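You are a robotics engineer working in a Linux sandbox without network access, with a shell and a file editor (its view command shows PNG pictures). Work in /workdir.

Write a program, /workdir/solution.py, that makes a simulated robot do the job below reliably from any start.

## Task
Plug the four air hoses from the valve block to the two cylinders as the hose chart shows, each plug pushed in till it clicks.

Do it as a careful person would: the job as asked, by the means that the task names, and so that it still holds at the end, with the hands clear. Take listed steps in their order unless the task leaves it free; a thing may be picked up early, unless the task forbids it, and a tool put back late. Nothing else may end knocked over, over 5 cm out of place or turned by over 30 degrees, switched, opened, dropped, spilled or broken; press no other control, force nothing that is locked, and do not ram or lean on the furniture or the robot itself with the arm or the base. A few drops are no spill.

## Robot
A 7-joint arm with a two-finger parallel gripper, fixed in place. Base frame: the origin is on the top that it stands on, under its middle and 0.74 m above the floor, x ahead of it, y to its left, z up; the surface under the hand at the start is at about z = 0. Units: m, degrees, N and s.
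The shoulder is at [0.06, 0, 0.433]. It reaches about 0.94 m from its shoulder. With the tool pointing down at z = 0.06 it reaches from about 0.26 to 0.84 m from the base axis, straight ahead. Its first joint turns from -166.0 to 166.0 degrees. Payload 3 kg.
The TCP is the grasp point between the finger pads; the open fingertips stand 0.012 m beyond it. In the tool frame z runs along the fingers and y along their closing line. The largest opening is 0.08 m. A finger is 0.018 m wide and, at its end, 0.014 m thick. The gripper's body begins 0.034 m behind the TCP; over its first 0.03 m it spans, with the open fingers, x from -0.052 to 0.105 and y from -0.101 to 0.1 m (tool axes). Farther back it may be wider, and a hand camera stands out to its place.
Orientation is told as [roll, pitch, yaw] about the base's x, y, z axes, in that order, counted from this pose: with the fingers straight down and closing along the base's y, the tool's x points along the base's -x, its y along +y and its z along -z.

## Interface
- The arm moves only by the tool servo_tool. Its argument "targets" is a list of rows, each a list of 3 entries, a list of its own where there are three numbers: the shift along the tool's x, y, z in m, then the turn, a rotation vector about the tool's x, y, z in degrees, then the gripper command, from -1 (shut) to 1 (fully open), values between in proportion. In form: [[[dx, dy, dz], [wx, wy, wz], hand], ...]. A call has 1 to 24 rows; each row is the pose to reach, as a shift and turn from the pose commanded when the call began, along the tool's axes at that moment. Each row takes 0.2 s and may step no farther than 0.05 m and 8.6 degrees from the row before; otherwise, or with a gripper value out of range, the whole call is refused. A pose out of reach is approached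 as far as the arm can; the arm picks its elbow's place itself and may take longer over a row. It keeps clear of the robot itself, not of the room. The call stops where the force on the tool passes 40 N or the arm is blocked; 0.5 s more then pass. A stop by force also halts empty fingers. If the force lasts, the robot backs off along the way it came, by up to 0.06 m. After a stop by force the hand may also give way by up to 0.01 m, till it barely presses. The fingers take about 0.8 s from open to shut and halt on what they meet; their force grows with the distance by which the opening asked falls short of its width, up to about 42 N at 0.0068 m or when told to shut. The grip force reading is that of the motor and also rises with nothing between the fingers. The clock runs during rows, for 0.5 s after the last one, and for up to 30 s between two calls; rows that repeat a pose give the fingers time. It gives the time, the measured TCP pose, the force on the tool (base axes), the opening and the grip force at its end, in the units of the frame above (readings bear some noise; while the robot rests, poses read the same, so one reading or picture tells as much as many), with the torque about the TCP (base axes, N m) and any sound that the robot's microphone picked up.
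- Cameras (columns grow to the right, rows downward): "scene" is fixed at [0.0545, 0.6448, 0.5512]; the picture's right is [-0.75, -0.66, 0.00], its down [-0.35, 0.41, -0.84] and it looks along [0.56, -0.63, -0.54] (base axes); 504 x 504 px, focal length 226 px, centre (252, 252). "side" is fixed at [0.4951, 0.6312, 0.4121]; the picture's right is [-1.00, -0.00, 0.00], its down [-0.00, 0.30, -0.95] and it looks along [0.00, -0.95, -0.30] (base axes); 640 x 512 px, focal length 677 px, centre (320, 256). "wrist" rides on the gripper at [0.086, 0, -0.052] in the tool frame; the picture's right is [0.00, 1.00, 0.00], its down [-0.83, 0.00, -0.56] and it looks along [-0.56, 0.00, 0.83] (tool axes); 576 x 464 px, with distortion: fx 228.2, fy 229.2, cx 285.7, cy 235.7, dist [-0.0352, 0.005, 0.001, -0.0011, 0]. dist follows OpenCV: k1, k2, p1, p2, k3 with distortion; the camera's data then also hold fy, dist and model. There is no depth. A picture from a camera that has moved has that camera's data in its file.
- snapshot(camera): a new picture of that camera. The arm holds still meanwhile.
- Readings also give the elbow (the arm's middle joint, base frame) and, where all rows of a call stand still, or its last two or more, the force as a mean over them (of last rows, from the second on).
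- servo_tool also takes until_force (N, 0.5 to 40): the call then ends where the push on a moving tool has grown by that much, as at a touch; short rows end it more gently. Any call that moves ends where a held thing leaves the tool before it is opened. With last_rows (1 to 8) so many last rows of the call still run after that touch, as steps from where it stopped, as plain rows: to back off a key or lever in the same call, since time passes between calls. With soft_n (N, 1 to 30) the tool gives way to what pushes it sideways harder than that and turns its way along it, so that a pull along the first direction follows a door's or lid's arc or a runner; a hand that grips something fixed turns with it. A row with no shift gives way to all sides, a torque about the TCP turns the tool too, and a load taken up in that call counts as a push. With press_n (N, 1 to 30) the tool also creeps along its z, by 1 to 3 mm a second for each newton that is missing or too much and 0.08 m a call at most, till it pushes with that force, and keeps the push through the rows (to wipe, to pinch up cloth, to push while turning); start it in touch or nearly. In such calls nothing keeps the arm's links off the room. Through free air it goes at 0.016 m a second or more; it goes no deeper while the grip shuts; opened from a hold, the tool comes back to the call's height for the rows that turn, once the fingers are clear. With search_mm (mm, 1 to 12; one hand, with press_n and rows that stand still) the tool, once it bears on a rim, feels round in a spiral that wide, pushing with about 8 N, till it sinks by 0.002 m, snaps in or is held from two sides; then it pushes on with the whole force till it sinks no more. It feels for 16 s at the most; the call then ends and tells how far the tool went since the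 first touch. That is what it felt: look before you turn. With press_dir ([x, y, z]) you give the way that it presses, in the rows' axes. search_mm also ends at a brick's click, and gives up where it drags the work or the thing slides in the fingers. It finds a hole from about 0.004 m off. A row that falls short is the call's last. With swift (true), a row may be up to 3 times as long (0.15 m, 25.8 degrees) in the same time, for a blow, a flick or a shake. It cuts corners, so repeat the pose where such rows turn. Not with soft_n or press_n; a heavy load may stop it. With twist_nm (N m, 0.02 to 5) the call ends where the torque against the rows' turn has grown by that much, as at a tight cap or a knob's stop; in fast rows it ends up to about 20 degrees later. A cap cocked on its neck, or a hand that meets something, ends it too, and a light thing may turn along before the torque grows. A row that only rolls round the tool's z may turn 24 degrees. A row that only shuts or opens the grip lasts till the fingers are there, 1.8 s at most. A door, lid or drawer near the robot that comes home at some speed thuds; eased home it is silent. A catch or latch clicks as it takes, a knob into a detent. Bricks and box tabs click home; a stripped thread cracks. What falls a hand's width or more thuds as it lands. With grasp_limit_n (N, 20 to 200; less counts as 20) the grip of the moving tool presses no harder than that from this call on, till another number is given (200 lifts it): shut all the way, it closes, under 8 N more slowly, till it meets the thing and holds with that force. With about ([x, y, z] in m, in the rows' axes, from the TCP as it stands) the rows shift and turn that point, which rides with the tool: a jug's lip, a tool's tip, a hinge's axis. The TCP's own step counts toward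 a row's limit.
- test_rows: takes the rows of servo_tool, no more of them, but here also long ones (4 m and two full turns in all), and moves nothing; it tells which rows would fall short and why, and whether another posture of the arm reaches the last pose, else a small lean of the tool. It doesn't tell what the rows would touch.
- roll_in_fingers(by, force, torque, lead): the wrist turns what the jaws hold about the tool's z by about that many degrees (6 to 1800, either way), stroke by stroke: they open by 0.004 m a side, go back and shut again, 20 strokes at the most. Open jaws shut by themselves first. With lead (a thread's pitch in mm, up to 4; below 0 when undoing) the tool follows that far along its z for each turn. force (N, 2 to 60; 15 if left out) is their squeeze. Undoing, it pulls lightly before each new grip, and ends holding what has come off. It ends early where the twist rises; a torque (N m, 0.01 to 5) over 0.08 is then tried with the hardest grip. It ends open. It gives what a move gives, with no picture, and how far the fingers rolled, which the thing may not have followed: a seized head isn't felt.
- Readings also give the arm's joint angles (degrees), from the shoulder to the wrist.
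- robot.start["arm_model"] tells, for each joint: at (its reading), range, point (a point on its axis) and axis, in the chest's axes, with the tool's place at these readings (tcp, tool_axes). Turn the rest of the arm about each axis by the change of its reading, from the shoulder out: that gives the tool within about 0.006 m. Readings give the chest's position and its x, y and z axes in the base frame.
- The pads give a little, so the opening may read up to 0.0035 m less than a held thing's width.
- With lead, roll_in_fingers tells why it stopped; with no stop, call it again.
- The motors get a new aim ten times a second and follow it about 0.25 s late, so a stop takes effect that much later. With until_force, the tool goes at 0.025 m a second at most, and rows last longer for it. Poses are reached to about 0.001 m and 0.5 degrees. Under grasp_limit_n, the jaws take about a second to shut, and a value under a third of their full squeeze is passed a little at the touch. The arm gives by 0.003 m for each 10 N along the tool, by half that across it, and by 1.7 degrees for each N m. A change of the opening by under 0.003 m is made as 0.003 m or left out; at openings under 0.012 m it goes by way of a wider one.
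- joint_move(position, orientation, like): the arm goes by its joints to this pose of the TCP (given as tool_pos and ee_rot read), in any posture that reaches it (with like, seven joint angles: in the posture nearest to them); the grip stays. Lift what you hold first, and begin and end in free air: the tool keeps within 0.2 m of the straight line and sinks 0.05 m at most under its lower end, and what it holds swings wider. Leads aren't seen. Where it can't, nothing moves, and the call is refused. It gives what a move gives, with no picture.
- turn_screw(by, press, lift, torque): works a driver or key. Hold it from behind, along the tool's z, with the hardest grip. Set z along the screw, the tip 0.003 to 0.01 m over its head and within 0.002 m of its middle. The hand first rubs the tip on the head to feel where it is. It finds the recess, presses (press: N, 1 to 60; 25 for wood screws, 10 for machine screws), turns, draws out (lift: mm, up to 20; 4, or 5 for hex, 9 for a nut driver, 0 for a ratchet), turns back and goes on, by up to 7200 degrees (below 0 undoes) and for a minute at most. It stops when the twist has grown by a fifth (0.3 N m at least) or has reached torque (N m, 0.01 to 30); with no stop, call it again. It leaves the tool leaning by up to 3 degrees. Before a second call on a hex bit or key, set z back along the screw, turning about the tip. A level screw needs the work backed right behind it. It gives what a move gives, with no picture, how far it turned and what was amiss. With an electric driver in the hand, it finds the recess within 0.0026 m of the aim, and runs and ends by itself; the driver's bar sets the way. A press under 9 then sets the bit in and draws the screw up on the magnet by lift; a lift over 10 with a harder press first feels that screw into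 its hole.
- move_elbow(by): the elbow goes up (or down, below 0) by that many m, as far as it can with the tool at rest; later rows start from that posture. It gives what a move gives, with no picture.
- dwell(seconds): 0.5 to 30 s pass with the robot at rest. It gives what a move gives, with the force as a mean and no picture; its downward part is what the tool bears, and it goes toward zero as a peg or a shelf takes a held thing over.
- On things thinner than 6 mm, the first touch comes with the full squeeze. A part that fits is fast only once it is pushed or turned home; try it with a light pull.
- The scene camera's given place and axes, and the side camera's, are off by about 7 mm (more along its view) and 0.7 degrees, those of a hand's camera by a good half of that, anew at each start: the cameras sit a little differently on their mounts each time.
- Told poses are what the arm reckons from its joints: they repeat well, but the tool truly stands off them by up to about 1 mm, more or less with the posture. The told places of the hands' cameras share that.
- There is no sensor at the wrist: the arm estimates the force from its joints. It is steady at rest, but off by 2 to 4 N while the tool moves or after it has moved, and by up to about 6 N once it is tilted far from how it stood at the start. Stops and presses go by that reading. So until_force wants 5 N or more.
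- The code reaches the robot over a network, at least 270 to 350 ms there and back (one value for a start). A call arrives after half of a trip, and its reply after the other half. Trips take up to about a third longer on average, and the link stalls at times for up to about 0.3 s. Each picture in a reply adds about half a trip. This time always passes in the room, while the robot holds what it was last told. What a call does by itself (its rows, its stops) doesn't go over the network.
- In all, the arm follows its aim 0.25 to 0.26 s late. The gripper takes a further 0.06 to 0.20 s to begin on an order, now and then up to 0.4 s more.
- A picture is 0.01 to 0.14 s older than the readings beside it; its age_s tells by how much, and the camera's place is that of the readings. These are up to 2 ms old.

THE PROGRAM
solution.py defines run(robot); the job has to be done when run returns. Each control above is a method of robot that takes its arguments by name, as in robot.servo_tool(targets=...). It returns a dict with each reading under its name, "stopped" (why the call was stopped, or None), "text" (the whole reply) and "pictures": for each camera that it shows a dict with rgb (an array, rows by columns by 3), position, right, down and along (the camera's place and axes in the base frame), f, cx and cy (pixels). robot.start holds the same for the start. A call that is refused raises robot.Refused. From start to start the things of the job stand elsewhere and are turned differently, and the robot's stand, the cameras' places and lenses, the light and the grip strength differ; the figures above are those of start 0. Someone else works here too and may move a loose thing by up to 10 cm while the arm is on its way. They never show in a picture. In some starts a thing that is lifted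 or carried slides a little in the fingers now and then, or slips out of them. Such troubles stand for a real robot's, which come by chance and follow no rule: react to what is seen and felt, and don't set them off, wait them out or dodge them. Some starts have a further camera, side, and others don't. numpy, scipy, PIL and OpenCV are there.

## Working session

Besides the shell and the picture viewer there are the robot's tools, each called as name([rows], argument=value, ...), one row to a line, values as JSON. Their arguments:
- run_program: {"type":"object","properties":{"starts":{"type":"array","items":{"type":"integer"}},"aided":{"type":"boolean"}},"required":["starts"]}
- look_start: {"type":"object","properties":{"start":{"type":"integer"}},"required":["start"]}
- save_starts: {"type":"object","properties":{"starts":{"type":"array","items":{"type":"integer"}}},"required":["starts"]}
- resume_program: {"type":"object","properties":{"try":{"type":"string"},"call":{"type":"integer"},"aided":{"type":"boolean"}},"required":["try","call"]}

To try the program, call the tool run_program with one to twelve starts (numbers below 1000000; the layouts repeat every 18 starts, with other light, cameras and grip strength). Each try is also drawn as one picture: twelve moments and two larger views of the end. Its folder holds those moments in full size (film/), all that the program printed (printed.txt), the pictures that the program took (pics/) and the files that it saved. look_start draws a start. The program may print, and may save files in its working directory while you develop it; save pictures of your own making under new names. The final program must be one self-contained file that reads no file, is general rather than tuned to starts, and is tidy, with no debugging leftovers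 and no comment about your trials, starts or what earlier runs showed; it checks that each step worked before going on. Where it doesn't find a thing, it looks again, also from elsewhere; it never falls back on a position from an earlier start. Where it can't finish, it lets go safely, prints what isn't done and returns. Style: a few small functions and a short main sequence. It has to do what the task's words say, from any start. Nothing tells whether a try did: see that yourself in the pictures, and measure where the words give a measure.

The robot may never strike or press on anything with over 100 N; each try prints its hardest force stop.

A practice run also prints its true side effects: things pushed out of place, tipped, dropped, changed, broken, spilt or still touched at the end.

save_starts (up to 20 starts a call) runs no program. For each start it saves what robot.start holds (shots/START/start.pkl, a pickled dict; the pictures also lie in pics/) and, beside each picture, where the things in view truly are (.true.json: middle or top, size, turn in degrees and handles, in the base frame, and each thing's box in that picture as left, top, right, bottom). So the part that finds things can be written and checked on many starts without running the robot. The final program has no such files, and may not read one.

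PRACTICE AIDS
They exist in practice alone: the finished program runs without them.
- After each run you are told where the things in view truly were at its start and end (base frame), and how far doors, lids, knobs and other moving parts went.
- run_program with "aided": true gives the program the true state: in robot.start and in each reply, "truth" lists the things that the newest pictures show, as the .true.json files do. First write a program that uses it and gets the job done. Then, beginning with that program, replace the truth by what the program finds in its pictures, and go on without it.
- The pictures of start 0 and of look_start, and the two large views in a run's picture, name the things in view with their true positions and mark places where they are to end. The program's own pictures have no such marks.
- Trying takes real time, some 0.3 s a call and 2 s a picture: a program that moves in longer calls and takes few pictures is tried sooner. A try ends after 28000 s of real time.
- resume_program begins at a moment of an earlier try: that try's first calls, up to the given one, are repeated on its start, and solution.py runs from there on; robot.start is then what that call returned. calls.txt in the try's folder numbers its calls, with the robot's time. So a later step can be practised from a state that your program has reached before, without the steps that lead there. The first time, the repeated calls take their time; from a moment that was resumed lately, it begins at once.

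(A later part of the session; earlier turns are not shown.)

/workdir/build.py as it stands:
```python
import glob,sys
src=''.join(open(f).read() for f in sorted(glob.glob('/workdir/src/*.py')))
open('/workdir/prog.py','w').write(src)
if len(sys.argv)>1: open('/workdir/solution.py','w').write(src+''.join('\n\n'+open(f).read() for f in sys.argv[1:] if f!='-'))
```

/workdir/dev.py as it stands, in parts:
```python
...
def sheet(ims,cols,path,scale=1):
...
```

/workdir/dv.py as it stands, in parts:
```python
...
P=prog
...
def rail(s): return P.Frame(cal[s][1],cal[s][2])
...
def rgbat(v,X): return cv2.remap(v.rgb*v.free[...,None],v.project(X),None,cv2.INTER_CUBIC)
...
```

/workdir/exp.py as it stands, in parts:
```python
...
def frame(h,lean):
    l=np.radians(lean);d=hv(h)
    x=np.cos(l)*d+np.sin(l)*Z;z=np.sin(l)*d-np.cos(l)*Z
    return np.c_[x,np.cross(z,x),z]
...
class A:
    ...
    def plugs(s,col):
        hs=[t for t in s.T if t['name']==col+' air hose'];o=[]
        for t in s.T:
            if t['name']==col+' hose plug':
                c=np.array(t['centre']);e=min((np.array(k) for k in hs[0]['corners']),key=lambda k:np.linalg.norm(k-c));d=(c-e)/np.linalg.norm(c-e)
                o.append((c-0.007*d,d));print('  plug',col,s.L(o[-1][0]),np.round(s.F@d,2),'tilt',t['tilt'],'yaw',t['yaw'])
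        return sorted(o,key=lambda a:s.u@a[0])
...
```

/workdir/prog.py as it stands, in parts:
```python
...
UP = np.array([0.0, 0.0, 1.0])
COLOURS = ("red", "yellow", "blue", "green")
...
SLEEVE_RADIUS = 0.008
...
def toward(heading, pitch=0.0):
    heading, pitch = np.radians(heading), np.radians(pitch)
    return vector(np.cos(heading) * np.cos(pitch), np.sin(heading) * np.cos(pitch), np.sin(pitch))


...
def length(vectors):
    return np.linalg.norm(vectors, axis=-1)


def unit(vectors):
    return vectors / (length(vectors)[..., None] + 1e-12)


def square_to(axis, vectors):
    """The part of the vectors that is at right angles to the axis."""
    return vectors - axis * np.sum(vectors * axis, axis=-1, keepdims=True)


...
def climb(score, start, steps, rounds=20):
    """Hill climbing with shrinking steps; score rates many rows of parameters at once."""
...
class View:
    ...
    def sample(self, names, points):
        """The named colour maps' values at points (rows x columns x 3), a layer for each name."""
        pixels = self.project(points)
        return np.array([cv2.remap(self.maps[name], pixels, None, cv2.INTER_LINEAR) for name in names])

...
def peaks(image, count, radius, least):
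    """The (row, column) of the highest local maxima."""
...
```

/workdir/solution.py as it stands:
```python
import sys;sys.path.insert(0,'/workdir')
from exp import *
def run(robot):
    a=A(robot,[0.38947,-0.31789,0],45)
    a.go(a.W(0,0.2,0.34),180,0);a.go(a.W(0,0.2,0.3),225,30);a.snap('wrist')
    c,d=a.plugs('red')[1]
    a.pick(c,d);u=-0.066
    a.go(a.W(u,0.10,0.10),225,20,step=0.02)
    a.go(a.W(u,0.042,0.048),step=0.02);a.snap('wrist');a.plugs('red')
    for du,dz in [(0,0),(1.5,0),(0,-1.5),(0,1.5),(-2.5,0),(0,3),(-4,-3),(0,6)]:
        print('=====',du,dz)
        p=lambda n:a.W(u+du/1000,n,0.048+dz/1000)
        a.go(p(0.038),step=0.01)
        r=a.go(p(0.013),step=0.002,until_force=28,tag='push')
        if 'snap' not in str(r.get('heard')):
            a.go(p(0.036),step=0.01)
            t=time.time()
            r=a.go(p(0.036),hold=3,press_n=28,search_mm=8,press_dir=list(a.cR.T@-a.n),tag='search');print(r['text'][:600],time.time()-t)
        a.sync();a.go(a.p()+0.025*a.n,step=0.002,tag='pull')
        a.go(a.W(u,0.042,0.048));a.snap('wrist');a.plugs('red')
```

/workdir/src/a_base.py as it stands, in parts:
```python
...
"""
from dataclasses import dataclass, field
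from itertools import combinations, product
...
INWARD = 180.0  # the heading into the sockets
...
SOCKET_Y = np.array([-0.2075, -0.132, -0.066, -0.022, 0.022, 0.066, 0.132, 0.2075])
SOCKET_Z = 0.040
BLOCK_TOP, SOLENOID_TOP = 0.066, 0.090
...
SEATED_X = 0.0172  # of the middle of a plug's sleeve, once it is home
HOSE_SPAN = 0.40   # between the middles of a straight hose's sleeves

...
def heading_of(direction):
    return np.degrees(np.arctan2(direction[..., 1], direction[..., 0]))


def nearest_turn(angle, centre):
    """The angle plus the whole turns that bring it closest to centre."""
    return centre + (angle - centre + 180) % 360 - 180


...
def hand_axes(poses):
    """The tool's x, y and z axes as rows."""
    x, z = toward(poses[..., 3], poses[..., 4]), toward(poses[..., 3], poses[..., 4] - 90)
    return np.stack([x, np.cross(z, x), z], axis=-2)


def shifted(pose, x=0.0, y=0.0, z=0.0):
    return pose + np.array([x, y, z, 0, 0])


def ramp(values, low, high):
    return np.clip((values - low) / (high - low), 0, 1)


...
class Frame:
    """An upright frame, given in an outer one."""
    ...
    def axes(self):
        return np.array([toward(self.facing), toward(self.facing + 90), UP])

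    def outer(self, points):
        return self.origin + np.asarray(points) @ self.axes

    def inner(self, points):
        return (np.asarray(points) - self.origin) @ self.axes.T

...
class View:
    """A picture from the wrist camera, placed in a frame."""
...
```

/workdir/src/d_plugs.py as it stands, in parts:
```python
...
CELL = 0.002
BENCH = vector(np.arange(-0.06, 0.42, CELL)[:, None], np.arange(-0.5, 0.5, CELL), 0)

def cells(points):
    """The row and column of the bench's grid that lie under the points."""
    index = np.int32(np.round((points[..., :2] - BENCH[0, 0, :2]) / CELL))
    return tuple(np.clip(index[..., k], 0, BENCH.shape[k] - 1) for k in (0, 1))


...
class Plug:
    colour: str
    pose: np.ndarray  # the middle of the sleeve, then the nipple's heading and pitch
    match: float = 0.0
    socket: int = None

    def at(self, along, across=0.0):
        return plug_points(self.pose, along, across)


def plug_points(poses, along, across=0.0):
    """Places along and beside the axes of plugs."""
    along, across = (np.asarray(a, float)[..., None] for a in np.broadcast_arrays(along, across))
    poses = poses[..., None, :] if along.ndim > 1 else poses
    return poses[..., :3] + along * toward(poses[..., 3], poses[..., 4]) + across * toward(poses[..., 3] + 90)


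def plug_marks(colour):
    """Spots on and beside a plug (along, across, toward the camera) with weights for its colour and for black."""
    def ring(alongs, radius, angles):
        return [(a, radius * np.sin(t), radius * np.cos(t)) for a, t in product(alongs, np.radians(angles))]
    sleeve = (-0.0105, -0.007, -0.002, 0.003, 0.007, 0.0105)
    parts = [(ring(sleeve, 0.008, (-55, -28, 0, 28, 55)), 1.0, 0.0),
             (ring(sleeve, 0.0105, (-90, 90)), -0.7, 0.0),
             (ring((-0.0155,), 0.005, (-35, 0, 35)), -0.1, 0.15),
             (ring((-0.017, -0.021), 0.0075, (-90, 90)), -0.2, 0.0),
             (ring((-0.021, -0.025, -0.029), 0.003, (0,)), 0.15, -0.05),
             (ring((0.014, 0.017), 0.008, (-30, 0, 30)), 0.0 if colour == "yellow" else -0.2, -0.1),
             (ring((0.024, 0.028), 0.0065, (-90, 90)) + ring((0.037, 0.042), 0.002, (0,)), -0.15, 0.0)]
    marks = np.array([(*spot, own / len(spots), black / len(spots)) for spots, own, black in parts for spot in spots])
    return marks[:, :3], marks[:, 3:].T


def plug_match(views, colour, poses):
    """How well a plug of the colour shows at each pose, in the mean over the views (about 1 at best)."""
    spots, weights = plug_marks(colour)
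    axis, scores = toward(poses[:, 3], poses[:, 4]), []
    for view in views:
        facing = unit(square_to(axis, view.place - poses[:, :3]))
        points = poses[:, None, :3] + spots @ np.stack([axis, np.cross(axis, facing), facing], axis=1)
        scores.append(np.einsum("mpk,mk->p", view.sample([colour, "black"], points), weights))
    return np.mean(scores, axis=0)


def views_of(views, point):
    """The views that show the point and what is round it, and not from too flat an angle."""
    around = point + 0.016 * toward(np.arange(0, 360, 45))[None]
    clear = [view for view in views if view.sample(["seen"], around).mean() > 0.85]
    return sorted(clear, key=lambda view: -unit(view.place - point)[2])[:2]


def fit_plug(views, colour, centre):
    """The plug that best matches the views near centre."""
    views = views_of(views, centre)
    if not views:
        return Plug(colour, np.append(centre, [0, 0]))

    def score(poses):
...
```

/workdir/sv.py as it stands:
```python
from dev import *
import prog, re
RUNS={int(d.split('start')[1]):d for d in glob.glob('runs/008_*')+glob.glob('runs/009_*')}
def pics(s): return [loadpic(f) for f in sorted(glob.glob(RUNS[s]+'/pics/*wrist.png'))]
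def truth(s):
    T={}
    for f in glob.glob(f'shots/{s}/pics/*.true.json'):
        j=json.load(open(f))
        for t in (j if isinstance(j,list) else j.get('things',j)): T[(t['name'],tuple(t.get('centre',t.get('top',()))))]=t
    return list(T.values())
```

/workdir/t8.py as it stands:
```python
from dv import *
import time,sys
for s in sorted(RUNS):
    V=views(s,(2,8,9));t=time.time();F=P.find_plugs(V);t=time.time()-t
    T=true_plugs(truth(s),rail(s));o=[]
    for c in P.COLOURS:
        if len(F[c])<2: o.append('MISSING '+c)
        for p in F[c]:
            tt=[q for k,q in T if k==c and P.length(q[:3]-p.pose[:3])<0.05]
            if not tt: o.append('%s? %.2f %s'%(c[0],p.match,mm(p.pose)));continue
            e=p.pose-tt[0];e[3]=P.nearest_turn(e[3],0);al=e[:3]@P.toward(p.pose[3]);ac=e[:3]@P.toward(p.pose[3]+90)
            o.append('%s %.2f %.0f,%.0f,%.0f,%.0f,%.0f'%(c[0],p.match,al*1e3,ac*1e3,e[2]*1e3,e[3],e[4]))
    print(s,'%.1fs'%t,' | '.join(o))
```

```bash
cd /workdir && python3 - <<'E'
s=open('src/d_plugs.py').read()
a=s.index('def plug_marks');
s=s[:a]+'''def plug_marks(colour):
    """Spots on and beside a plug (along, across, toward the camera) with weights for its colour and for black."""
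    def ring(alongs, radius, angles):
        return [(a, radius * np.sin(t), radius * np.cos(t)) for a, t in product(alongs, np.radians(angles))]
    sleeve, front = (-0.008, -0.004, 0, 0.004, 0.008), float(colour != "yellow")  # brass looks yellow too
    parts = [(ring(sleeve, 0.008, (-50, 50)), 0.6, 0.0),
             (ring(sleeve, 0.0105, (-90, 90)), -0.6, 0.0),
             (ring((-0.0095,), 0.008, (-25, 0, 25)), 0.15, -0.15),
             (ring((-0.0145,), 0.0055, (-35, 0, 35)), -0.15, 0.15),
             (ring((0.0095,), 0.008, (-25, 0, 25)), 0.15, 0.0),
             (ring((0.0145,), 0.008, (-25, 0, 25)), -0.15 * front, -0.05),
             (ring((-0.018, -0.023), 0.0075, (-90, 90)), -0.15, 0.0),
             (ring((-0.022, -0.026, -0.03), 0.003, (0,)), 0.2, -0.05),
             (ring((0.037, 0.042, 0.047), 0.002, (0,)), -0.2, 0.0)]
    marks = np.array([(*spot, own / len(spots), black / len(spots)) for spots, own, black in parts for spot in spots])
    return marks[:, :3], marks[:, 3:].T


def plug_match(views, colour, poses):
    """How well a plug of the colour shows at each pose, in the mean over the views (about 1 at best)."""
    spots, weights = plug_marks(colour)
    axis, scores = toward(poses[:, 3], poses[:, 4]), []
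    for view in views:
        facing = unit(square_to(axis, view.place - poses[:, :3]))
        points = poses[:, None, :3] + spots @ np.stack([axis, np.cross(axis, facing), facing], axis=1)
        scores.append(np.einsum("mpk,mk->p", view.sample([colour, "black"], points), weights))
    return np.mean(scores, axis=0)


def views_of(views, point):
    """The views that show the point and what is round it, the steepest first."""
    around = point + 0.016 * toward(np.arange(0, 360, 45))[None]
    clear = [view for view in views if view.sample(["seen"], around).mean() > 0.85]
    return sorted(clear, key=lambda view: -unit(view.place - point)[2])


def fit_plug(views, colour, spot):
    """The plug that best matches the views, somewhere on the line of sight to a spot on the bench."""
    views = views_of(views, spot)
    if not views:
        return Plug(colour, np.append(spot, [0, 0]))

    def score(poses):
        sunk = np.maximum(SLEEVE_RADIUS + 0.012 * abs(np.sin(np.radians(poses[:, 4]))) - poses[:, 2], 0)
        return plug_match(views, colour, poses) - 2 * poses[:, 2] - 30 * sunk

    stereo, sight = len(views) > 1, (views[0].place - spot) / (views[0].place - spot)[2]
    starts = np.array([(*spot + (z - spot[2]) * sight, heading, pitch)
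                       for z in np.arange(SLEEVE_RADIUS, 0.08 if stereo else 0.01, 0.008)
                       for heading, pitch in product(range(0, 360, 15), (0, -35, 35) if z > 0.02 else (0,))])
    starts = np.concatenate([np.column_stack([plug_points(starts, along), starts[:, 3:]])
                             for along in (-0.01, -0.005, 0, 0.005)])
    scores = score(starts)
    first = starts[scores.argmax()]
    reverse = starts[np.argmax(scores - 9 * (toward(starts[:, 3]) @ toward(first[3]) > 0))]
    pose, _ = max((climb(score, start, (0.002, 0.002, 0.002 * stereo, 6, 8 * stereo)) for start in (first, reverse)),
                  key=lambda fit: fit[1])
    return Plug(colour, pose, plug_match(views, colour, pose[None])[0])


def bench_maps(views, z):
    """The colour maps on the bench's grid, each cell from the view that sees it most steeply."""
    names = COLOURS + ("wood", "seen")
    layers = np.array([view.sample(names, BENCH + z * UP) for view in views])
    steepness = np.array([unit(view.place - BENCH)[..., 2] for view in views]) * (layers[:, -1] > 0.99)
    return dict(zip(names, np.take_along_axis(layers, steepness.argmax(axis=0)[None, None], axis=0)[0]))


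def find_plugs(views, colour, layer):
    """Up to two plugs of the colour, from the thick spots in its map of the bench."""
    thick = cv2.GaussianBlur(layer, (0, 0), 2.2) - cv2.GaussianBlur(layer, (0, 0), 7)
    in_front = np.where(BENCH[..., 0] > 0, 1, 0.5)
    fits = [fit_plug(views, colour, BENCH[row, column] + SLEEVE_RADIUS * UP)
            for row, column in peaks(thick * in_front, 7, 7, 0.15)]
    found = []
    for plug in sorted(fits, key=lambda fit: -fit.match):
        if plug.match > 0.45 and all(length(plug.at(0) - other.at(0)) > 0.02 for other in found):
            found.append(plug)
    return found[:2]
'''
s=s.replace("np.arange(-0.06, 0.42, CELL)","np.arange(-0.09, 0.42, CELL)")
open('src/d_plugs.py','w').write(s)
s=open('t8.py').read()
s=s.replace("F=P.find_plugs(V);","M=P.bench_maps(V,0.006);F={c:P.find_plugs(V,c,M[c]) for c in P.COLOURS};")
open('t8.py','w').write(s)
E
python3 build.py; python3 t8.py
```

```text
1 1.3s r 1.11 -1,-1,0,-0,0 | r 1.06 -3,1,-0,-1,0 | y 1.10 -1,0,0,1,0 | y 1.00 -1,-2,7,-8,34 | b 1.17 -1,-0,0,3,0 | b 1.13 -3,-0,0,-2,0 | g 1.22 -1,0,0,-2,0 | g 1.09 -2,1,0,-0,0
2 1.3s r 1.05 -1,-2,0,0,2 | r 0.99 -3,1,0,-3,0 | y 1.02 -2,-1,1,0,-4 | y 0.99 -1,-0,3,-3,12 | b 1.16 -1,-2,0,-2,-0 | b 1.09 -3,1,0,-1,0 | g 1.17 -1,-1,0,-3,0 | g 1.14 -2,-0,0,-1,0
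3 1.1s r 1.15 -1,-1,-0,-0,2 | r 1.13 -3,-1,0,-1,0 | y 1.16 1,0,8,2,41 | y 1.07 -2,-1,0,-1,0 | b 1.13 -0,0,0,-0,0 | b 1.13 -2,-1,0,-4,0 | g 1.19 -2,-2,0,1,0 | g 1.14 -1,0,-0,-3,0
4 1.2s r 1.17 -2,-1,0,1,0 | r 1.14 -1,0,0,-2,8 | y 1.09 -1,-0,1,-2,3 | y 1.07 -4,-1,1,-3,-4 | b 1.18 -3,-1,0,-1,0 | b 1.10 -1,0,0,-2,0 | g 1.17 -2,-1,0,-1,0 | g 1.16 -3,-0,0,-3,0
5 1.3s r 1.11 -2,-0,0,1,0 | r 1.10 -1,-0,0,-2,0 | y 1.09 -0,0,1,-0,4 | y 1.04 -1,-0,3,-5,16 | b 1.12 -1,-1,0,1,0 | b 1.05 -3,-0,0,-2,0 | g 1.16 -4,1,2,-1,-0 | g 1.14 -1,1,0,-2,1
6 1.2s r 1.11 -0,0,0,2,0 | r 1.10 -2,1,0,1,0 | y 1.06 -3,0,0,0,0 | y 1.02 1,1,2,4,12 | b 1.19 -1,0,0,3,0 | b 1.14 -3,1,0,-2,0 | g 1.20 -1,1,0,-2,0 | g 1.16 -2,0,0,0,0
7 1.2s r 1.08 -3,1,0,-2,0 | r 1.07 -1,0,0,-0,0 | y 0.98 -1,0,-0,-0,3 | y 0.96 -1,-2,5,-9,22 | b 1.15 -3,1,0,-0,1 | b 1.13 -1,-0,0,-0,0 | g 1.17 -1,0,0,-1,0 | g 1.16 -2,0,0,-1,0
8 1.4s r 1.07 -2,-0,0,-3,-1 | r 1.03 -3,-0,0,-0,0 | y 1.05 -1,-1,-1,-4,0 | y 0.98 -1,-2,4,-6,20 | b 1.16 -1,-0,0,-0,0 | b 1.07 -2,1,2,0,13 | g 1.16 -1,0,0,-3,0 | g 1.03 -1,1,-2,1,-1
9 1.3s r 1.10 -3,1,0,-2,0 | r 1.08 -0,-1,0,-2,0 | y 1.09 -0,-0,0,-0,2 | y 1.05 -1,-1,6,-8,30 | b 1.19 -3,1,0,-0,0 | b 1.18 -1,-1,0,1,0 | g 1.21 -0,-0,0,-1,0 | g 1.19 -3,1,0,-2,0
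10 1.3s r 1.09 -2,0,-0,0,0 | r 1.08 -2,1,0,0,0 | y 1.09 -1,-1,2,-4,8 | y 1.09 -1,1,0,0,1 | b 1.13 -2,1,0,-3,0 | b 1.13 -2,0,-1,0,0 | g 1.19 -3,1,0,-3,0 | g 1.15 -1,0,-0,3,2
11 1.4s r 1.02 -3,-2,1,3,-4 | r 1.01 -3,1,0,-3,0 | y 0.97 -1,-1,1,3,2 | y 0.90 -0,-1,4,-10,18 | b 1.13 -3,1,0,-3,0 | b 1.11 -2,-2,-1,-2,0 | g 1.15 -2,-2,0,-1,0 | g 1.13 -2,1,0,0,0
12 1.4s r 1.10 -2,0,0,1,0 | r 1.09 -1,-0,-0,2,3 | y 1.03 -1,1,0,-0,0 | y 1.02 -2,-1,2,-2,11 | b 1.15 -3,1,0,2,0 | b 1.14 -1,-0,0,-1,0 | g 1.18 -1,0,0,-0,0 | g 1.16 -2,-0,0,-1,0
13 1.4s r 1.15 -1,1,0,0,-0 | r 1.13 -2,-1,0,-1,0 | y 1.17 0,2,1,2,5 | y 1.12 -2,-1,0,0,0 | b 1.18 -1,1,0,0,0 | b 1.18 -3,-1,0,-2,0 | g 1.17 -1,-1,0,-1,0 | g 1.14 -1,1,1,-2,2
14 1.4s r 1.14 -2,-0,0,-0,0 | r 1.08 -2,0,0,-1,0 | y 0.98 -1,-1,0,-1,0 | y 0.98 -3,0,0,-1,-0 | b 1.16 -3,-0,-0,-5,0 | b 1.15 -1,-1,0,1,0 | g 1.20 -1,-0,0,-3,0 | g 1.17 -2,1,0,1,0
15 1.2s r 1.14 -2,-0,0,2,0 | r 1.10 -2,1,0,-2,0 | y 1.08 -2,-1,0,2,1 | y 1.05 -0,-0,4,-5,23 | b 1.17 -2,1,0,-4,0 | b 1.16 -1,-1,0,1,0 | g 1.18 -0,-1,0,-2,0 | g 1.18 -3,1,0,-1,2
16 1.3s r 1.12 -2,-0,-0,-3,0 | r 1.05 -2,-1,0,3,0 | y 1.03 -1,-2,7,-3,38 | y 0.97 -1,0,-2,-3,-3 | b 1.15 -3,-0,0,-5,0 | b 1.14 -1,-0,-0,2,0 | g 1.16 -3,1,0,-2,1 | g 1.09 -1,-0,0,-0,1
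17 1.3s r 1.10 -2,-1,0,0,0 | r 1.08 -2,1,1,-1,2 | y 1.05 -1,0,0,-1,0 | y 1.04 -3,0,0,-2,-1 | b 1.18 -2,-1,0,2,0 | b 1.17 -2,1,0,-3,0 | g 1.18 -3,-1,0,0,0 | g 1.16 -1,1,0,-2,0
19 1.4s r 1.13 -1,-1,0,-0,0 | r 1.12 -4,1,0,-1,0 | y 1.13 -3,-2,9,-7,43 | y 1.12 -0,1,0,2,1 | b 1.16 -4,0,0,-1,0 | b 1.14 -1,-0,0,2,0 | g 1.20 -0,1,0,-1,0 | g 1.09 -3,1,0,-0,0
```

```bash
cd /workdir && python3 - <<'E'
s=open('src/d_plugs.py').read()
s=s.replace("return plug_match(views, colour, poses) - 2 * poses[:, 2] - 30 * sunk","tilted = abs(poses[:, 4]) * (poses[:, 2] < 0.03)\n        return plug_match(views, colour, poses) - 2 * poses[:, 2] - 30 * sunk - tilted / 400")
s=s.replace('''    match: float = 0.0
    socket: int = None
''','''    match: float = 0.0
    socket: int = None  # where it belongs
    home: bool = False
''')
s+='''

def trace(own, others, start, end=None):
    """The places along a hose, from start to end or else to the farthest place that its colour leads to."""
    price = (1 + (1 - own) * (30 - 25 * others)).ravel()
    index = np.arange(own.size).reshape(own.shape)
    links = [(index[1:], index[:-1], 1), (index[:, 1:], index[:, :-1], 1),
             (index[1:, 1:], index[:-1, :-1], 1.41), (index[1:, :-1], index[:-1, 1:], 1.41)]
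    a, b, step = (np.concatenate([np.broadcast_to(link[k], link[0].shape).ravel() for link in links]) for k in range(3))
    graph = coo_matrix((step * (price[a] + price[b]) * CELL / 2, (a, b)), shape=(own.size,) * 2)
    cost, before = dijkstra(graph, directed=False, indices=index[cells(start)], return_predecessors=True)
    path = [np.argmax(cost * (cost < 1.6) * (own.ravel() > 0.6)) if end is None else index[cells(end)]]
    while before[path[-1]] >= 0:
        path.append(before[path[-1]])
    return BENCH.reshape(-1, 3)[path[::-1]]
'''
open('src/d_plugs.py','w').write(s)
s=open('src/a_base.py').read()
s=s.replace("HOSE_SPAN = 0.40 ","HOSE_SPAN = 0.435")
s=s.replace("from dataclasses import dataclass, field","from collections import Counter\nfrom dataclasses import dataclass, replace")
open('src/a_base.py','w').write(s)
E
cat > src/b_arm.py <<'E'


# ---------------------------------------------------------------- the arm

class Arm:
    """Moves the hand in a frame. Rows count from the commanded pose, so that pose is tracked as the aim."""

    def __init__(self, robot):
        self.robot = robot
        self.frame, self.mount = Frame(np.zeros(3), 0.0), np.zeros(6)
        self.aim = np.array([0, 0, 0, 180.0, 0])
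        self.note(robot.start)
        self.opening = self.width
        self.resync()

    def note(self, reply):
        turn = Rotation.from_euler("xyz", reply["ee_rot"], degrees=True).as_matrix()
        self.tcp = self.frame.inner(reply["tool_pos"])
        self.tool = (turn * [-1, 1, -1]).T @ self.frame.axes.T
        self.width, self.reply = reply["width"], reply

    def resync(self):
        """Takes the measured pose for the aim: right after a stop, and in free air to cancel the servo's error."""
        self.aim = np.array([*self.tcp, nearest_turn(heading_of(self.tool[0]), self.aim[3]),
                             np.degrees(np.arcsin(self.tool[0, 2]))])
        self.aim_axes = self.tool

    def adopt(self, frame):
        """Works in another frame from now on, which is given in the present one."""
        facing = nearest_turn(self.frame.facing + frame.facing, 45)
        self.aim[3] += self.frame.facing - facing
        self.frame = Frame(self.frame.outer(frame.origin), facing)
        self.note(self.reply)
        self.resync()

    def strain(self, poses):
        """How hard the poses are for the arm: 0 is easy, 1 is the limit of its reach or its wrist's turn."""
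        z = hand_axes(poses)[..., 2, :]
        flange = poses[..., :3] - 0.207 * z - self.frame.inner([0.06, 0, 0.433])
        offset = unit(flange * [1, 1, 0])
        for _ in range(3):
            wrist = flange - 0.088 * offset
            reach = length(wrist)
            bend = np.arccos(np.clip((reach ** 2 + 0.0476) / (0.7856 * reach), -1, 1))
            forearm = toward(heading_of(wrist), np.degrees(np.arcsin(wrist[..., 2] / reach) - bend) - 12)
            offset = unit(square_to(z, flange - wrist + 0.384 * forearm))
        roll = nearest_turn(heading_of(offset), -self.frame.facing) - poses[..., 3] + 225
        return np.max([(reach - 0.66) / 0.05, (0.33 - reach) / 0.08, (abs(roll) - 135) / 22, 0 * reach], axis=0)

    def follow(self, *stations, step=0.04, turn=7.0, hold=0, **options):
        """Runs straight from station to station; False if the arm was stopped."""
        poses, hand = [self.aim], float(np.clip(self.opening / 0.04 - 1, -1, 1))
        for station in stations:
            change = station - poses[-1]
            count = int(max(length(change[:3]) / step, length(change[3:]) / turn)) + 1
            poses += list(np.linspace(poses[-1], station, count + 1)[1:])
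        poses = np.array(poses[1:] + poses[-1:] * hold)
        for part in np.array_split(poses, (len(poses) + 23) // 24):
            shifts = (part[:, :3] - self.aim[:3]) @ self.aim_axes.T
            turns = Rotation.from_matrix(self.aim_axes @ hand_axes(part).swapaxes(1, 2)).as_rotvec(degrees=True)
            rows = [[shift.tolist(), rotation.tolist(), hand] for shift, rotation in zip(shifts, turns)]
            self.note(self.robot.servo_tool(targets=rows, **options))
            self.aim, self.aim_axes = part[-1].copy(), hand_axes(part[-1])
            if self.reply["stopped"] or "press_n" in options or length(self.tcp - self.aim[:3]) > 0.02:
                self.resync()
                return False
        return True

    def travel(self, pose, height=0.12):
        """Goes to the pose by way of a height that is clear of everything on the bench."""
        height = max(height, min(self.aim[2], pose[2]))
        rise = [shifted(self.aim, z=height - self.aim[2])] if self.aim[2] < height - 0.005 else []
        return self.follow(*rise, shifted(pose, z=max(height - pose[2], 0)), pose)

    def grip(self, opening, **options):
        self.opening = opening
        self.follow(self.aim, hold=1, **options)

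    def look(self):
        picture = self.robot.snapshot(camera="wrist")["pictures"]["wrist"]
        return View(picture, self.frame, self.mount, self.tcp, self.tool, self.width)

    def look_from(self, pose):
        """A view with the fingers wide open, from the pose or as near to it as the arm reaches with ease."""
        pose = np.array(pose, float)
        inward = unit((self.frame.inner(np.zeros(3)) - pose[:3]) * [1, 1, 0]) * 0.01
        choices = np.array([shifted(pose, *(k * inward)) for k in sorted(range(-15, 16), key=abs)])
        self.opening = 0.08
        self.travel(choices[np.maximum(self.strain(choices), 0.6).argmin()])
        return self.look()
E
cat > src/e_scene.py <<'E'


@dataclass(eq=False)
class Hose:
    ends: list        # its two plugs, the left one first; a plug that isn't seen has no match
    line: np.ndarray  # its way from the left plug to the right one
    under: set        # the colours of the hoses that cross over it

    def other(self, plug):
        return self.ends[plug is self.ends[0]]


def seated_pose(socket):
    return np.array([SEATED_X, SOCKET_Y[socket], SOCKET_Z, INWARD, 0])


def find_hose(views, maps, colour, sockets, clicked):
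    """The hose of a colour, with a socket for each plug so that it makes a plain loop; None if it isn't seen."""
    own = maps[colour] * (BENCH[..., 0] > 0.002)
    others = np.max([maps[name] for name in COLOURS if name != colour], axis=0)
    ends = [Plug(colour, seated_pose(socket), 1.0, socket, True) for socket in sockets if socket in clicked]
    if len(ends) < 2:
        ends += [plug for plug in find_plugs(views, colour, maps[colour])
                 if all(length(plug.at(0) - end.at(0)) > 0.015 for end in ends)][:2 - len(ends)]
    if np.sum(own > 0.6) < 30:
        return None
    while len(ends) < 2:
        thickest = BENCH.reshape(-1, 3)[cv2.blur(own, (5, 5)).argmax()]
        line = trace(own, others, ends[0].at(-0.02) if ends else thickest)
        ends.append(Plug(colour, np.array([*line[-1], heading_of(line[-1] - line[-8:][0]), 0])))
    if not ends[0].home:
        ends.sort(key=lambda plug: plug.pose[1])
    elif ends[0].socket != sockets[0]:
        ends.reverse()
    for plug, socket, side in zip(ends, sockets, (90, -90)):
        plug.socket, plug.pose[3] = socket, nearest_turn(plug.pose[3], INWARD + side)
    line = trace(own, others, ends[0].at(-0.02), ends[1].at(-0.02))
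    hidden = own[cells(line)] < 0.35
    return Hose(ends, line, {name for name in COLOURS if np.sum(hidden & (maps[name][cells(line)] > 0.6)) > 1})


def distance_to(mask):
    return cv2.distanceTransform(np.uint8(~mask), cv2.DIST_L2, 5) * CELL


def room_round(colour, maps, plugs):
    """For each cell of the bench, how far it is from the hoses and plugs of the other colours."""
    def stroke(image, plug, back, front, width, value):
        rows, columns = cells(plug.at([back, front]))
        cv2.line(image, *zip(columns.tolist(), rows.tolist()), value, int(width / CELL))

    masks = {name: np.uint8(maps[name] > 0.5) for name in COLOURS}
    for plug in plugs:
        stroke(masks["yellow"], plug, 0.012, 0.028, 0.026, 0)  # its brass
    clutter = np.max([masks[name] for name in COLOURS if name != colour], axis=0)
    for plug in plugs:
        if plug.colour != colour and plug.match:
            stroke(clutter, plug, -0.008, 0.012, 0.014, 1)
            stroke(clutter, plug, 0.012, 0.031, 0.006, 1)
    return distance_to((clutter > 0) & (BENCH[..., 0] > 0.002))


class Scene:
    """The hoses as they lie, and the free room on the bench."""

    def __init__(self, views, wiring, clicked):
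        maps = bench_maps(views, 0.006)
        hoses = {colour: find_hose(views, maps, colour, [k for k in range(8) if wiring[k] == colour], clicked)
                 for colour in COLOURS}
        self.hoses = {colour: hose for colour, hose in hoses.items() if hose}
        self.plugs = [plug for hose in self.hoses.values() for plug in hose.ends]
        self.room = {colour: room_round(colour, maps, self.plugs) for colour in self.hoses}
        bench = cv2.blur(sum(maps[name] for name in COLOURS + ("wood",)), (11, 11)) > 0.35
        self.from_edge = distance_to(~bench & (BENCH[..., 0] > 0.1))
        self.clicked = set(clicked)
E
cat > src/f_plan.py <<'E'


# ---------------------------------------------------------------- ways to take hold

@dataclass(frozen=True)
class Grasp:
    kind: str          # by the sleeve's "sides", by the plug's "ends", or by the "hose" behind it
    turn: float        # the hand's heading less the plug's
    lean: float
    along: float       # the TCP lies this far ahead of the sleeve's middle,
    above: float       # this far above it
    back: float        # and this far back against the hand's heading
    opening: float
    widths: tuple      # between which the jaws stop on a good hold
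    squeeze: float

    def hand(self, plugs):
        """The hand's poses for plugs at these poses."""
        heading = plugs[..., 3] + self.turn
        place = plug_points(plugs, self.along) + self.above * UP - self.back * toward(heading)
        lean = np.clip(self.lean + plugs[..., 4] * np.cos(np.radians(self.turn)), 0, 35)
        return np.concatenate([place, heading[..., None], lean[..., None]], axis=-1)

    def footprint(self, plugs):
        """The places on the bench that have to be free of other things."""
        if self.kind == "ends":
            return plug_points(plugs, np.arange(-0.03, 0.036, 0.005))
        half = self.opening / 2 + 0.012
        along, across = np.meshgrid([-0.008, 0, 0.008], np.linspace(-half, half, 11))
        return plug_points(plugs, self.along + along.ravel(), across.ravel())


FORWARD = Grasp("sides", 0, 15, -0.002, 0.0072, 0, 0.026, (0.0145, 0.0195), 200)
BY_ENDS = Grasp("ends", 90, 30, 0.0035, 0.0143, 0.0083, 0.046, (0.026, 0.034), 20)
BY_HOSE = Grasp("hose", 0, 5, 0, 0.0098, 0, 0.02, (0.002, 0.009), 20)
PLUG_GRASPS = ([replace(FORWARD, turn=turn) for turn in (0, 180, -180, 360, -360)]
               + [replace(BY_ENDS, turn=turn) for turn in (90, -90, 270, -270)])


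def hand_outline(opening):
    """Points on the hand's low edges, in the tool's axes."""
    half, sides = opening / 2, (-1, 1)
    fingers = [(x, side * (half + y), z) for x, side in product((-0.009, 0.009), sides)
               for y, z in ((0, 0.012), (0.014, 0.012), (0.018, -0.005), (0.026, -0.02))]
    body = [(side * x, y, z) for side, y in product(sides, np.linspace(-0.1, 0.1, 11))
            for x, z in ((0.02, -0.034), (0.032, -0.055))]
    boxes = [(x, y, z) for y in (-0.02, 0, 0.02) for x, z in ((-0.052, -0.042), (0.066, -0.048), (0.09, -0.031))]
    return np.array(fingers + body + boxes)


def obstacles(sockets):
    """Boxes (middle x, middle y, half depth, half width, top): the rail, what is behind it, the seated plugs."""
    return np.array([(-0.0345, 0, 0.0375, 0.35, 0.015), (-0.03, 0, 0.031, 0.325, BLOCK_TOP),
                     (-0.032, 0, 0.018, 0.08, SOLENOID_TOP), (-0.585, 0, 0.5, 0.5, 0.3)]
                    + [(0.025, SOCKET_Y[socket], 0.025, 0.009, SOCKET_Z + 0.009) for socket in sockets])


def clearance(hands, opening, sockets):
    """How far the hand stays from the rail and the seated plugs."""
    points = np.float32(hands[..., None, :3] + hand_outline(opening) @ hand_axes(hands))
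    x, y, z = np.moveaxis(points, -1, 0)
    return np.min([np.maximum(np.maximum(abs(x - mid_x) - depth, abs(y - mid_y) - width), z - top).min(axis=-1)
                   for mid_x, mid_y, depth, width, top in obstacles(sockets)], axis=0)


def from_loop(points, hose):
    """How far the points lie outside the loop that the hose makes once it is plugged in."""
    left, right = (SOCKET_Y[plug.socket] for plug in hose.ends)
    return np.hypot(np.maximum(points[..., 0] - 0.125, 0), points[..., 1] - (left + right) / 2) - (right - left) / 2


def dragged(other, places):
    """Where a hose's other plug ends up when one plug is taken to the places."""
    away = (other.at(0) - places) * [1, 1, 0]
    return other.at(0) - unit(away) * np.maximum(length(away) - HOSE_SPAN, 0)[..., None]


# ---------------------------------------------------------------- choosing the next step

@dataclass
class Step:
    cost: float
    plug: Plug
    grasp: Grasp
    held: np.ndarray         # the pose of what the fingers close on: the plug, or a place on its hose
    goal: np.ndarray = None  # where that is to be laid down; None to plug it in


class Planner:
    """Rates what can be done in a scene. A cost of 1 is about as bad as one more step; NO rules a thing out."""
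    NO = 100.0
    PLACES = np.array(list(product(np.arange(0.09, 0.28, 0.015), np.arange(-0.3, 0.31, 0.025), [SLEEVE_RADIUS])))

    def __init__(self, arm, scene, failures):
        self.arm, self.scene, self.failures = arm, scene, failures

    def hold_cost(self, colour, grasp, poses, sockets):
        """For the hand to get at things of the colour at the poses, with plugs seated in the sockets."""
        hands = grasp.hand(poses)
        strain, gap = self.arm.strain(hands), clearance(hands, grasp.opening, sockets)
        room = self.scene.room[colour][cells(grasp.footprint(poses))]
        return (self.NO * ((strain > 1) | (gap < 0.003)) + 0.6 * strain ** 2 + 0.3 * ramp(gap, 0.01, 0.003)
                + 3 * (room.min(axis=-1) < 0.001) + 3 * (room < 0.001).mean(axis=-1))

    def take_cost(self, plug, grasp, sockets):
        if not plug.match or grasp.kind == "ends" and abs(plug.pose[4]) > 20:
            return self.NO
        return (self.hold_cost(plug.colour, grasp, plug.pose, sockets) + 0.3 * (grasp.kind == "ends")
                + self.failures[plug.socket, grasp.kind])

    def seated_with(self, hose):
        return self.scene.clicked | {plug.socket for plug in hose.ends}

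    def ready(self, plug):
        """Can it be taken just as it lies and plugged in, even after the hose's other plug?"""
        sockets = self.seated_with(self.scene.hoses[plug.colour]) - {plug.socket}
        return abs(plug.pose[4]) < 20 and self.take_cost(plug, FORWARD, sockets) < 1.9

    def stuck(self, plug, sockets):
        return min(self.take_cost(plug, grasp, sockets) for grasp in PLUG_GRASPS) > 2.9

    def covered_by(self, hose, poses, socket):
        """Would the hose's loop lie over plugs at the poses, or fence them off from their socket?"""
        outside = from_loop(plug_points(poses, [-0.025, 0, 0.02]), hose)
        far_off = from_loop(seated_pose(socket), hose) > 0.05
        return outside.min(axis=-1) < 0.025 if far_off else abs(outside).min(axis=-1) < 0.025

    def in_the_way(self, hose):
        """The other hoses' plugs that couldn't be taken any more with this hose plugged in."""
        return [plug for plug in self.scene.plugs if not plug.home and plug not in hose.ends
                and (self.covered_by(hose, plug.pose, plug.socket)
                     or self.stuck(plug, self.seated_with(hose)) and not self.stuck(plug, self.scene.clicked))]

    def resting_places(self, plug, first):
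        """Poses where the plug could be laid, and their costs, if the hose first is to be plugged in next."""
        scene, hose = self.scene, self.scene.hoses[plug.colour]
        other, side = hose.other(plug), 1 if plug is hose.ends[0] else -1
        poses = np.array([(*place, INWARD + side * turn, 0) for place in self.PLACES for turn in range(30, 151, 15)])
        trailing = dragged(other, poses[:, :3])
        chord, pull = (poses[:, :3] - trailing) * [1, 1, 0], length(trailing - other.at(0))
        bent = abs(nearest_turn(poses[:, 3] - heading_of(chord), 0))
        cost = 1.5 * length(poses[:, :3] - plug.at(0)) + self.NO * (length(poses[:, :3] - plug.at(0)) < 0.025)
        cost += 4 * ramp(scene.from_edge[cells(plug_points(poses, [-0.04, 0, 0.03]))].min(axis=1), 0.05, 0.0) ** 2
        if other.home:
            cost += self.NO * (length(chord) > HOSE_SPAN - 0.04) + 6 * np.maximum(0.3 - length(chord), 0)
            cost += abs(poses[:, 3] - INWARD - side * 75) / 150
        else:
            cost += 6 * (HOSE_SPAN - length(chord)) + bent / 60 + pull
            if self.stuck(other, scene.clicked):
                strain = self.arm.strain(BY_ENDS.hand(np.column_stack([trailing, poses[:, 3:] * 0 + [90, 0]])))
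                cost += 2 * ramp(pull, 0.08, 0.02) + 2 * np.minimum(strain, 1)
        for near in scene.hoses.values():
            if near is not hose and not all(end.home for end in near.ends):
                cost += (5 if near is first else 0.2) * self.covered_by(near, poses, plug.socket)
                for end in near.ends:
                    along = np.clip(np.sum((end.at(0) - trailing) * unit(chord), axis=1), 0, length(chord))
                    cost += 0.5 * ramp(length((trailing + along[:, None] * unit(chord) - end.at(0))[:, :2]), 0.04, 0.02)
            elif near is not hose:
                cost += 2 * self.covered_by(near, poses, plug.socket)
        poses, cost = poses[cost < self.NO], cost[cost < self.NO]
        cost += self.hold_cost(plug.colour, FORWARD, poses, range(8))
        cost += ramp(scene.room[plug.colour][cells(FORWARD.footprint(poses))].min(axis=1), 0.012, 0)
        best = np.argsort(cost)[:400]
        return poses[best], cost[best]

    def holds(self, plug):
        """The ways to take hold of a plug or of its hose: (cost, grasp, the held thing's pose, the plug's lead)."""
        hose, clicked = self.scene.hoses[plug.colour], self.scene.clicked
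        found = [(self.take_cost(plug, grasp, clicked), grasp, plug.pose, 0) for grasp in PLUG_GRASPS]
        line = hose.line if plug is hose.ends[0] else hose.line[::-1]
        for k, turn in product(range(8, min(len(line) - 30, 80), 4), (0, 180, -180, 360, -360)):
            grasp, lead = replace(BY_HOSE, turn=turn), 0.02 + 1.1 * CELL * k
            heading = nearest_turn(heading_of(line[k - 5] - line[k + 5]), plug.pose[3])
            pose = np.array([*line[k, :2], 0.003, heading, 0])
            cost = self.hold_cost(plug.colour, grasp, pose, clicked) + self.failures[plug.socket, "hose"]
            found.append((cost + 1.5 + 8 * lead, grasp, pose, lead))
        return sorted(found, key=lambda hold: hold[0])[:6]

    def shift(self, plug, first):
        """The best way to move the plug to where it is ready."""
        poses, costs = self.resting_places(plug, first)
        steps = []
        for cost, grasp, held, lead in self.holds(plug):
            goals = np.column_stack([plug_points(poses, -lead), poses[:, 3:]])
            goals[:, 2] = held[2] if lead else SLEEVE_RADIUS
            total = cost + costs + self.hold_cost(plug.colour, grasp, goals, self.scene.clicked) / 3
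            steps.append(Step(total.min(), plug, grasp, held, goals[total.argmin()]))
        return min(steps, key=lambda step: step.cost)

    def fetch(self, plug, first):
        """Like shift, but a plug that can't be taken may also be towed out by the hose's other plug."""
        steps, other = [self.shift(plug, first)], self.scene.hoses[plug.colour].other(plug)
        if self.stuck(plug, self.scene.clicked) and not other.home:
            steps.append(self.shift(other, first))
        return min(steps, key=lambda step: step.cost)

    def next_step(self):
        """Finishes a begun hose, else turns to the one on top that needs the least clearing; None if all fails."""
        def chores(hose):
            begun = any(plug.home for plug in hose.ends)
            awkward = [plug for plug in hose.ends if not plug.home and not self.ready(plug)]
            to_shift = ([] if begun else self.in_the_way(hose)) + sorted(
                awkward, key=lambda plug: -self.stuck(plug, self.scene.clicked))
            on_top = sum(colour in loose for colour in hose.under)
            tried = sum(self.failures[plug.socket, "any"] for plug in hose.ends)
            return len(to_shift) + 1.6 * on_top + 0.5 * tried - 4 * begun + 4 * hose.line[:, 0].mean(), to_shift, hose

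        loose = {colour: hose for colour, hose in self.scene.hoses.items() if not all(end.home for end in hose.ends)}
        for _, to_shift, hose in sorted(map(chores, loose.values()), key=lambda chore: chore[0]):
            for plug in to_shift:
                step = self.fetch(plug, hose)
                if step.cost < self.NO / 4:
                    return step
            ready = [plug for plug in hose.ends if not plug.home and self.ready(plug)]
            if ready:
                plug = max(ready, key=lambda plug: length(hose.other(plug).at(0) - seated_pose(plug.socket)[:3]))
                return Step(0, plug, FORWARD, plug.pose)
        return None
E
cat >> dv.py <<'E'
RGB={'red':(255,60,60),'yellow':(255,255,0),'blue':(80,140,255),'green':(0,255,0)}
def topview(V):
    X=P.BENCH+0.006*P.UP
    L=np.array([rgbat(v,X) for v in V]);st=np.array([P.unit(v.place-P.BENCH)[...,2]*(v.sample(['seen'],X)[0]>0.99) for v in V])
    return np.take_along_axis(L,st.argmax(0)[None,...,None],0)[0]
def px(p,k=1.5): return tuple(int(round(a)) for a in (((p[1]-P.BENCH[0,0,1])/P.CELL+0.5)*k-0.5,((p[0]-P.BENCH[0,0,0])/P.CELL+0.5)*k-0.5))
def draw(V,scene,step,text=''):
    im=cv2.resize(topview(V),None,fx=1.5,fy=1.5,interpolation=cv2.INTER_CUBIC)
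    for c,h in scene.hoses.items():
        for p in h.line[::6]: cv2.circle(im,px(p),0,(255,255,255),-1)
        for p in h.ends: cv2.arrowedLine(im,px(p.at(0)),px(p.at(0.035)),(255,255,255) if p.match else (255,0,255),1,tipLength=0.3)
    if step:
        for pose,col in ((step.held,(0,255,255)),(step.goal,(255,0,255))):
            if pose is None: continue
            h=step.grasp.hand(pose);A=P.hand_axes(h)
            cv2.line(im,px(h[:3]-0.1*A[1]-0.034*A[2]),px(h[:3]+0.1*A[1]-0.034*A[2]),col,1);cv2.line(im,px(h[:3]),px(h[:3]+0.07*A[0]),col,1)
            if pose is step.goal: cv2.arrowedLine(im,px(pose),px(P.plug_points(pose,0.035)),RGB[step.plug.colour],2,tipLength=0.3)
        text+=' %s%d %s %d %s c%.1f'%(step.plug.colour[0],step.plug.socket,step.grasp.kind,step.grasp.turn,'IN' if step.goal is None else 'move',step.cost)
    text+=' '+' '.join(c[0]+'<'+''.join(k[0] for k in h.under) for c,h in scene.hoses.items() if h.under)
    cv2.putText(im,text,(60,345),0,0.6,(255,255,255),2)
    return im[20:352,55:695]
WIRING=['red','blue','red','yellow','blue','green','yellow','green']
def fakearm(frame):
    a=P.Arm.__new__(P.Arm);a.frame=frame;return a
E
cat > t9.py <<'E'
from dv import *
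import time,collections
ims=[]
for s in sorted(RUNS):
    V=views(s,(2,8,9));t=time.time();sc=P.Scene(V,WIRING,set());t1=time.time()
    pl=P.Planner(fakearm(rail(s)),sc,collections.Counter());st=pl.next_step()
    print(s,'%.1f %.1f'%(t1-t,time.time()-t1),' '.join(p.colour[0]+('R' if pl.ready(p) else 'S' if pl.stuck(p,()) else 'm') for p in sc.plugs))
    ims.append(draw(V,sc,st,str(s)))
sheet(ims[:9],3,'v/a.png');sheet(ims[9:],3,'v/b.png')
E
python3 build.py; python3 t9.py
```

```text
Traceback (most recent call last):
  File "/workdir/t9.py", line 6, in <module>
    pl=P.Planner(fakearm(rail(s)),sc,collections.Counter());st=pl.next_step()
                                                               ~~~~~~~~~~~~^^
  File "/workdir/prog.py", line 810, in next_step
    for _, to_shift, hose in sorted(map(chores, loose.values()), key=lambda chore: chore[0]):
                             ~~~~~~^^^^^^^^^^^^^^^^^^^^^^^^^^^^^^^^^^^^^^^^^^^^^^^^^^^^^^^^^
  File "/workdir/prog.py", line 803, in chores
    to_shift = ([] if begun else self.in_the_way(hose)) + sorted(
                                                          ~~~~~~^
  File "/workdir/prog.py", line 804, in <lambda>
    awkward, key=lambda plug: -self.stuck(plug, self.scene.clicked))
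                              ^^^^^^^^^^^^^^^^^^^^^^^^^^^^^^^^^^^^^
TypeError: The numpy boolean negative, the `-` operator, is not supported, use the `~` operator or the logical_not function instead.
```

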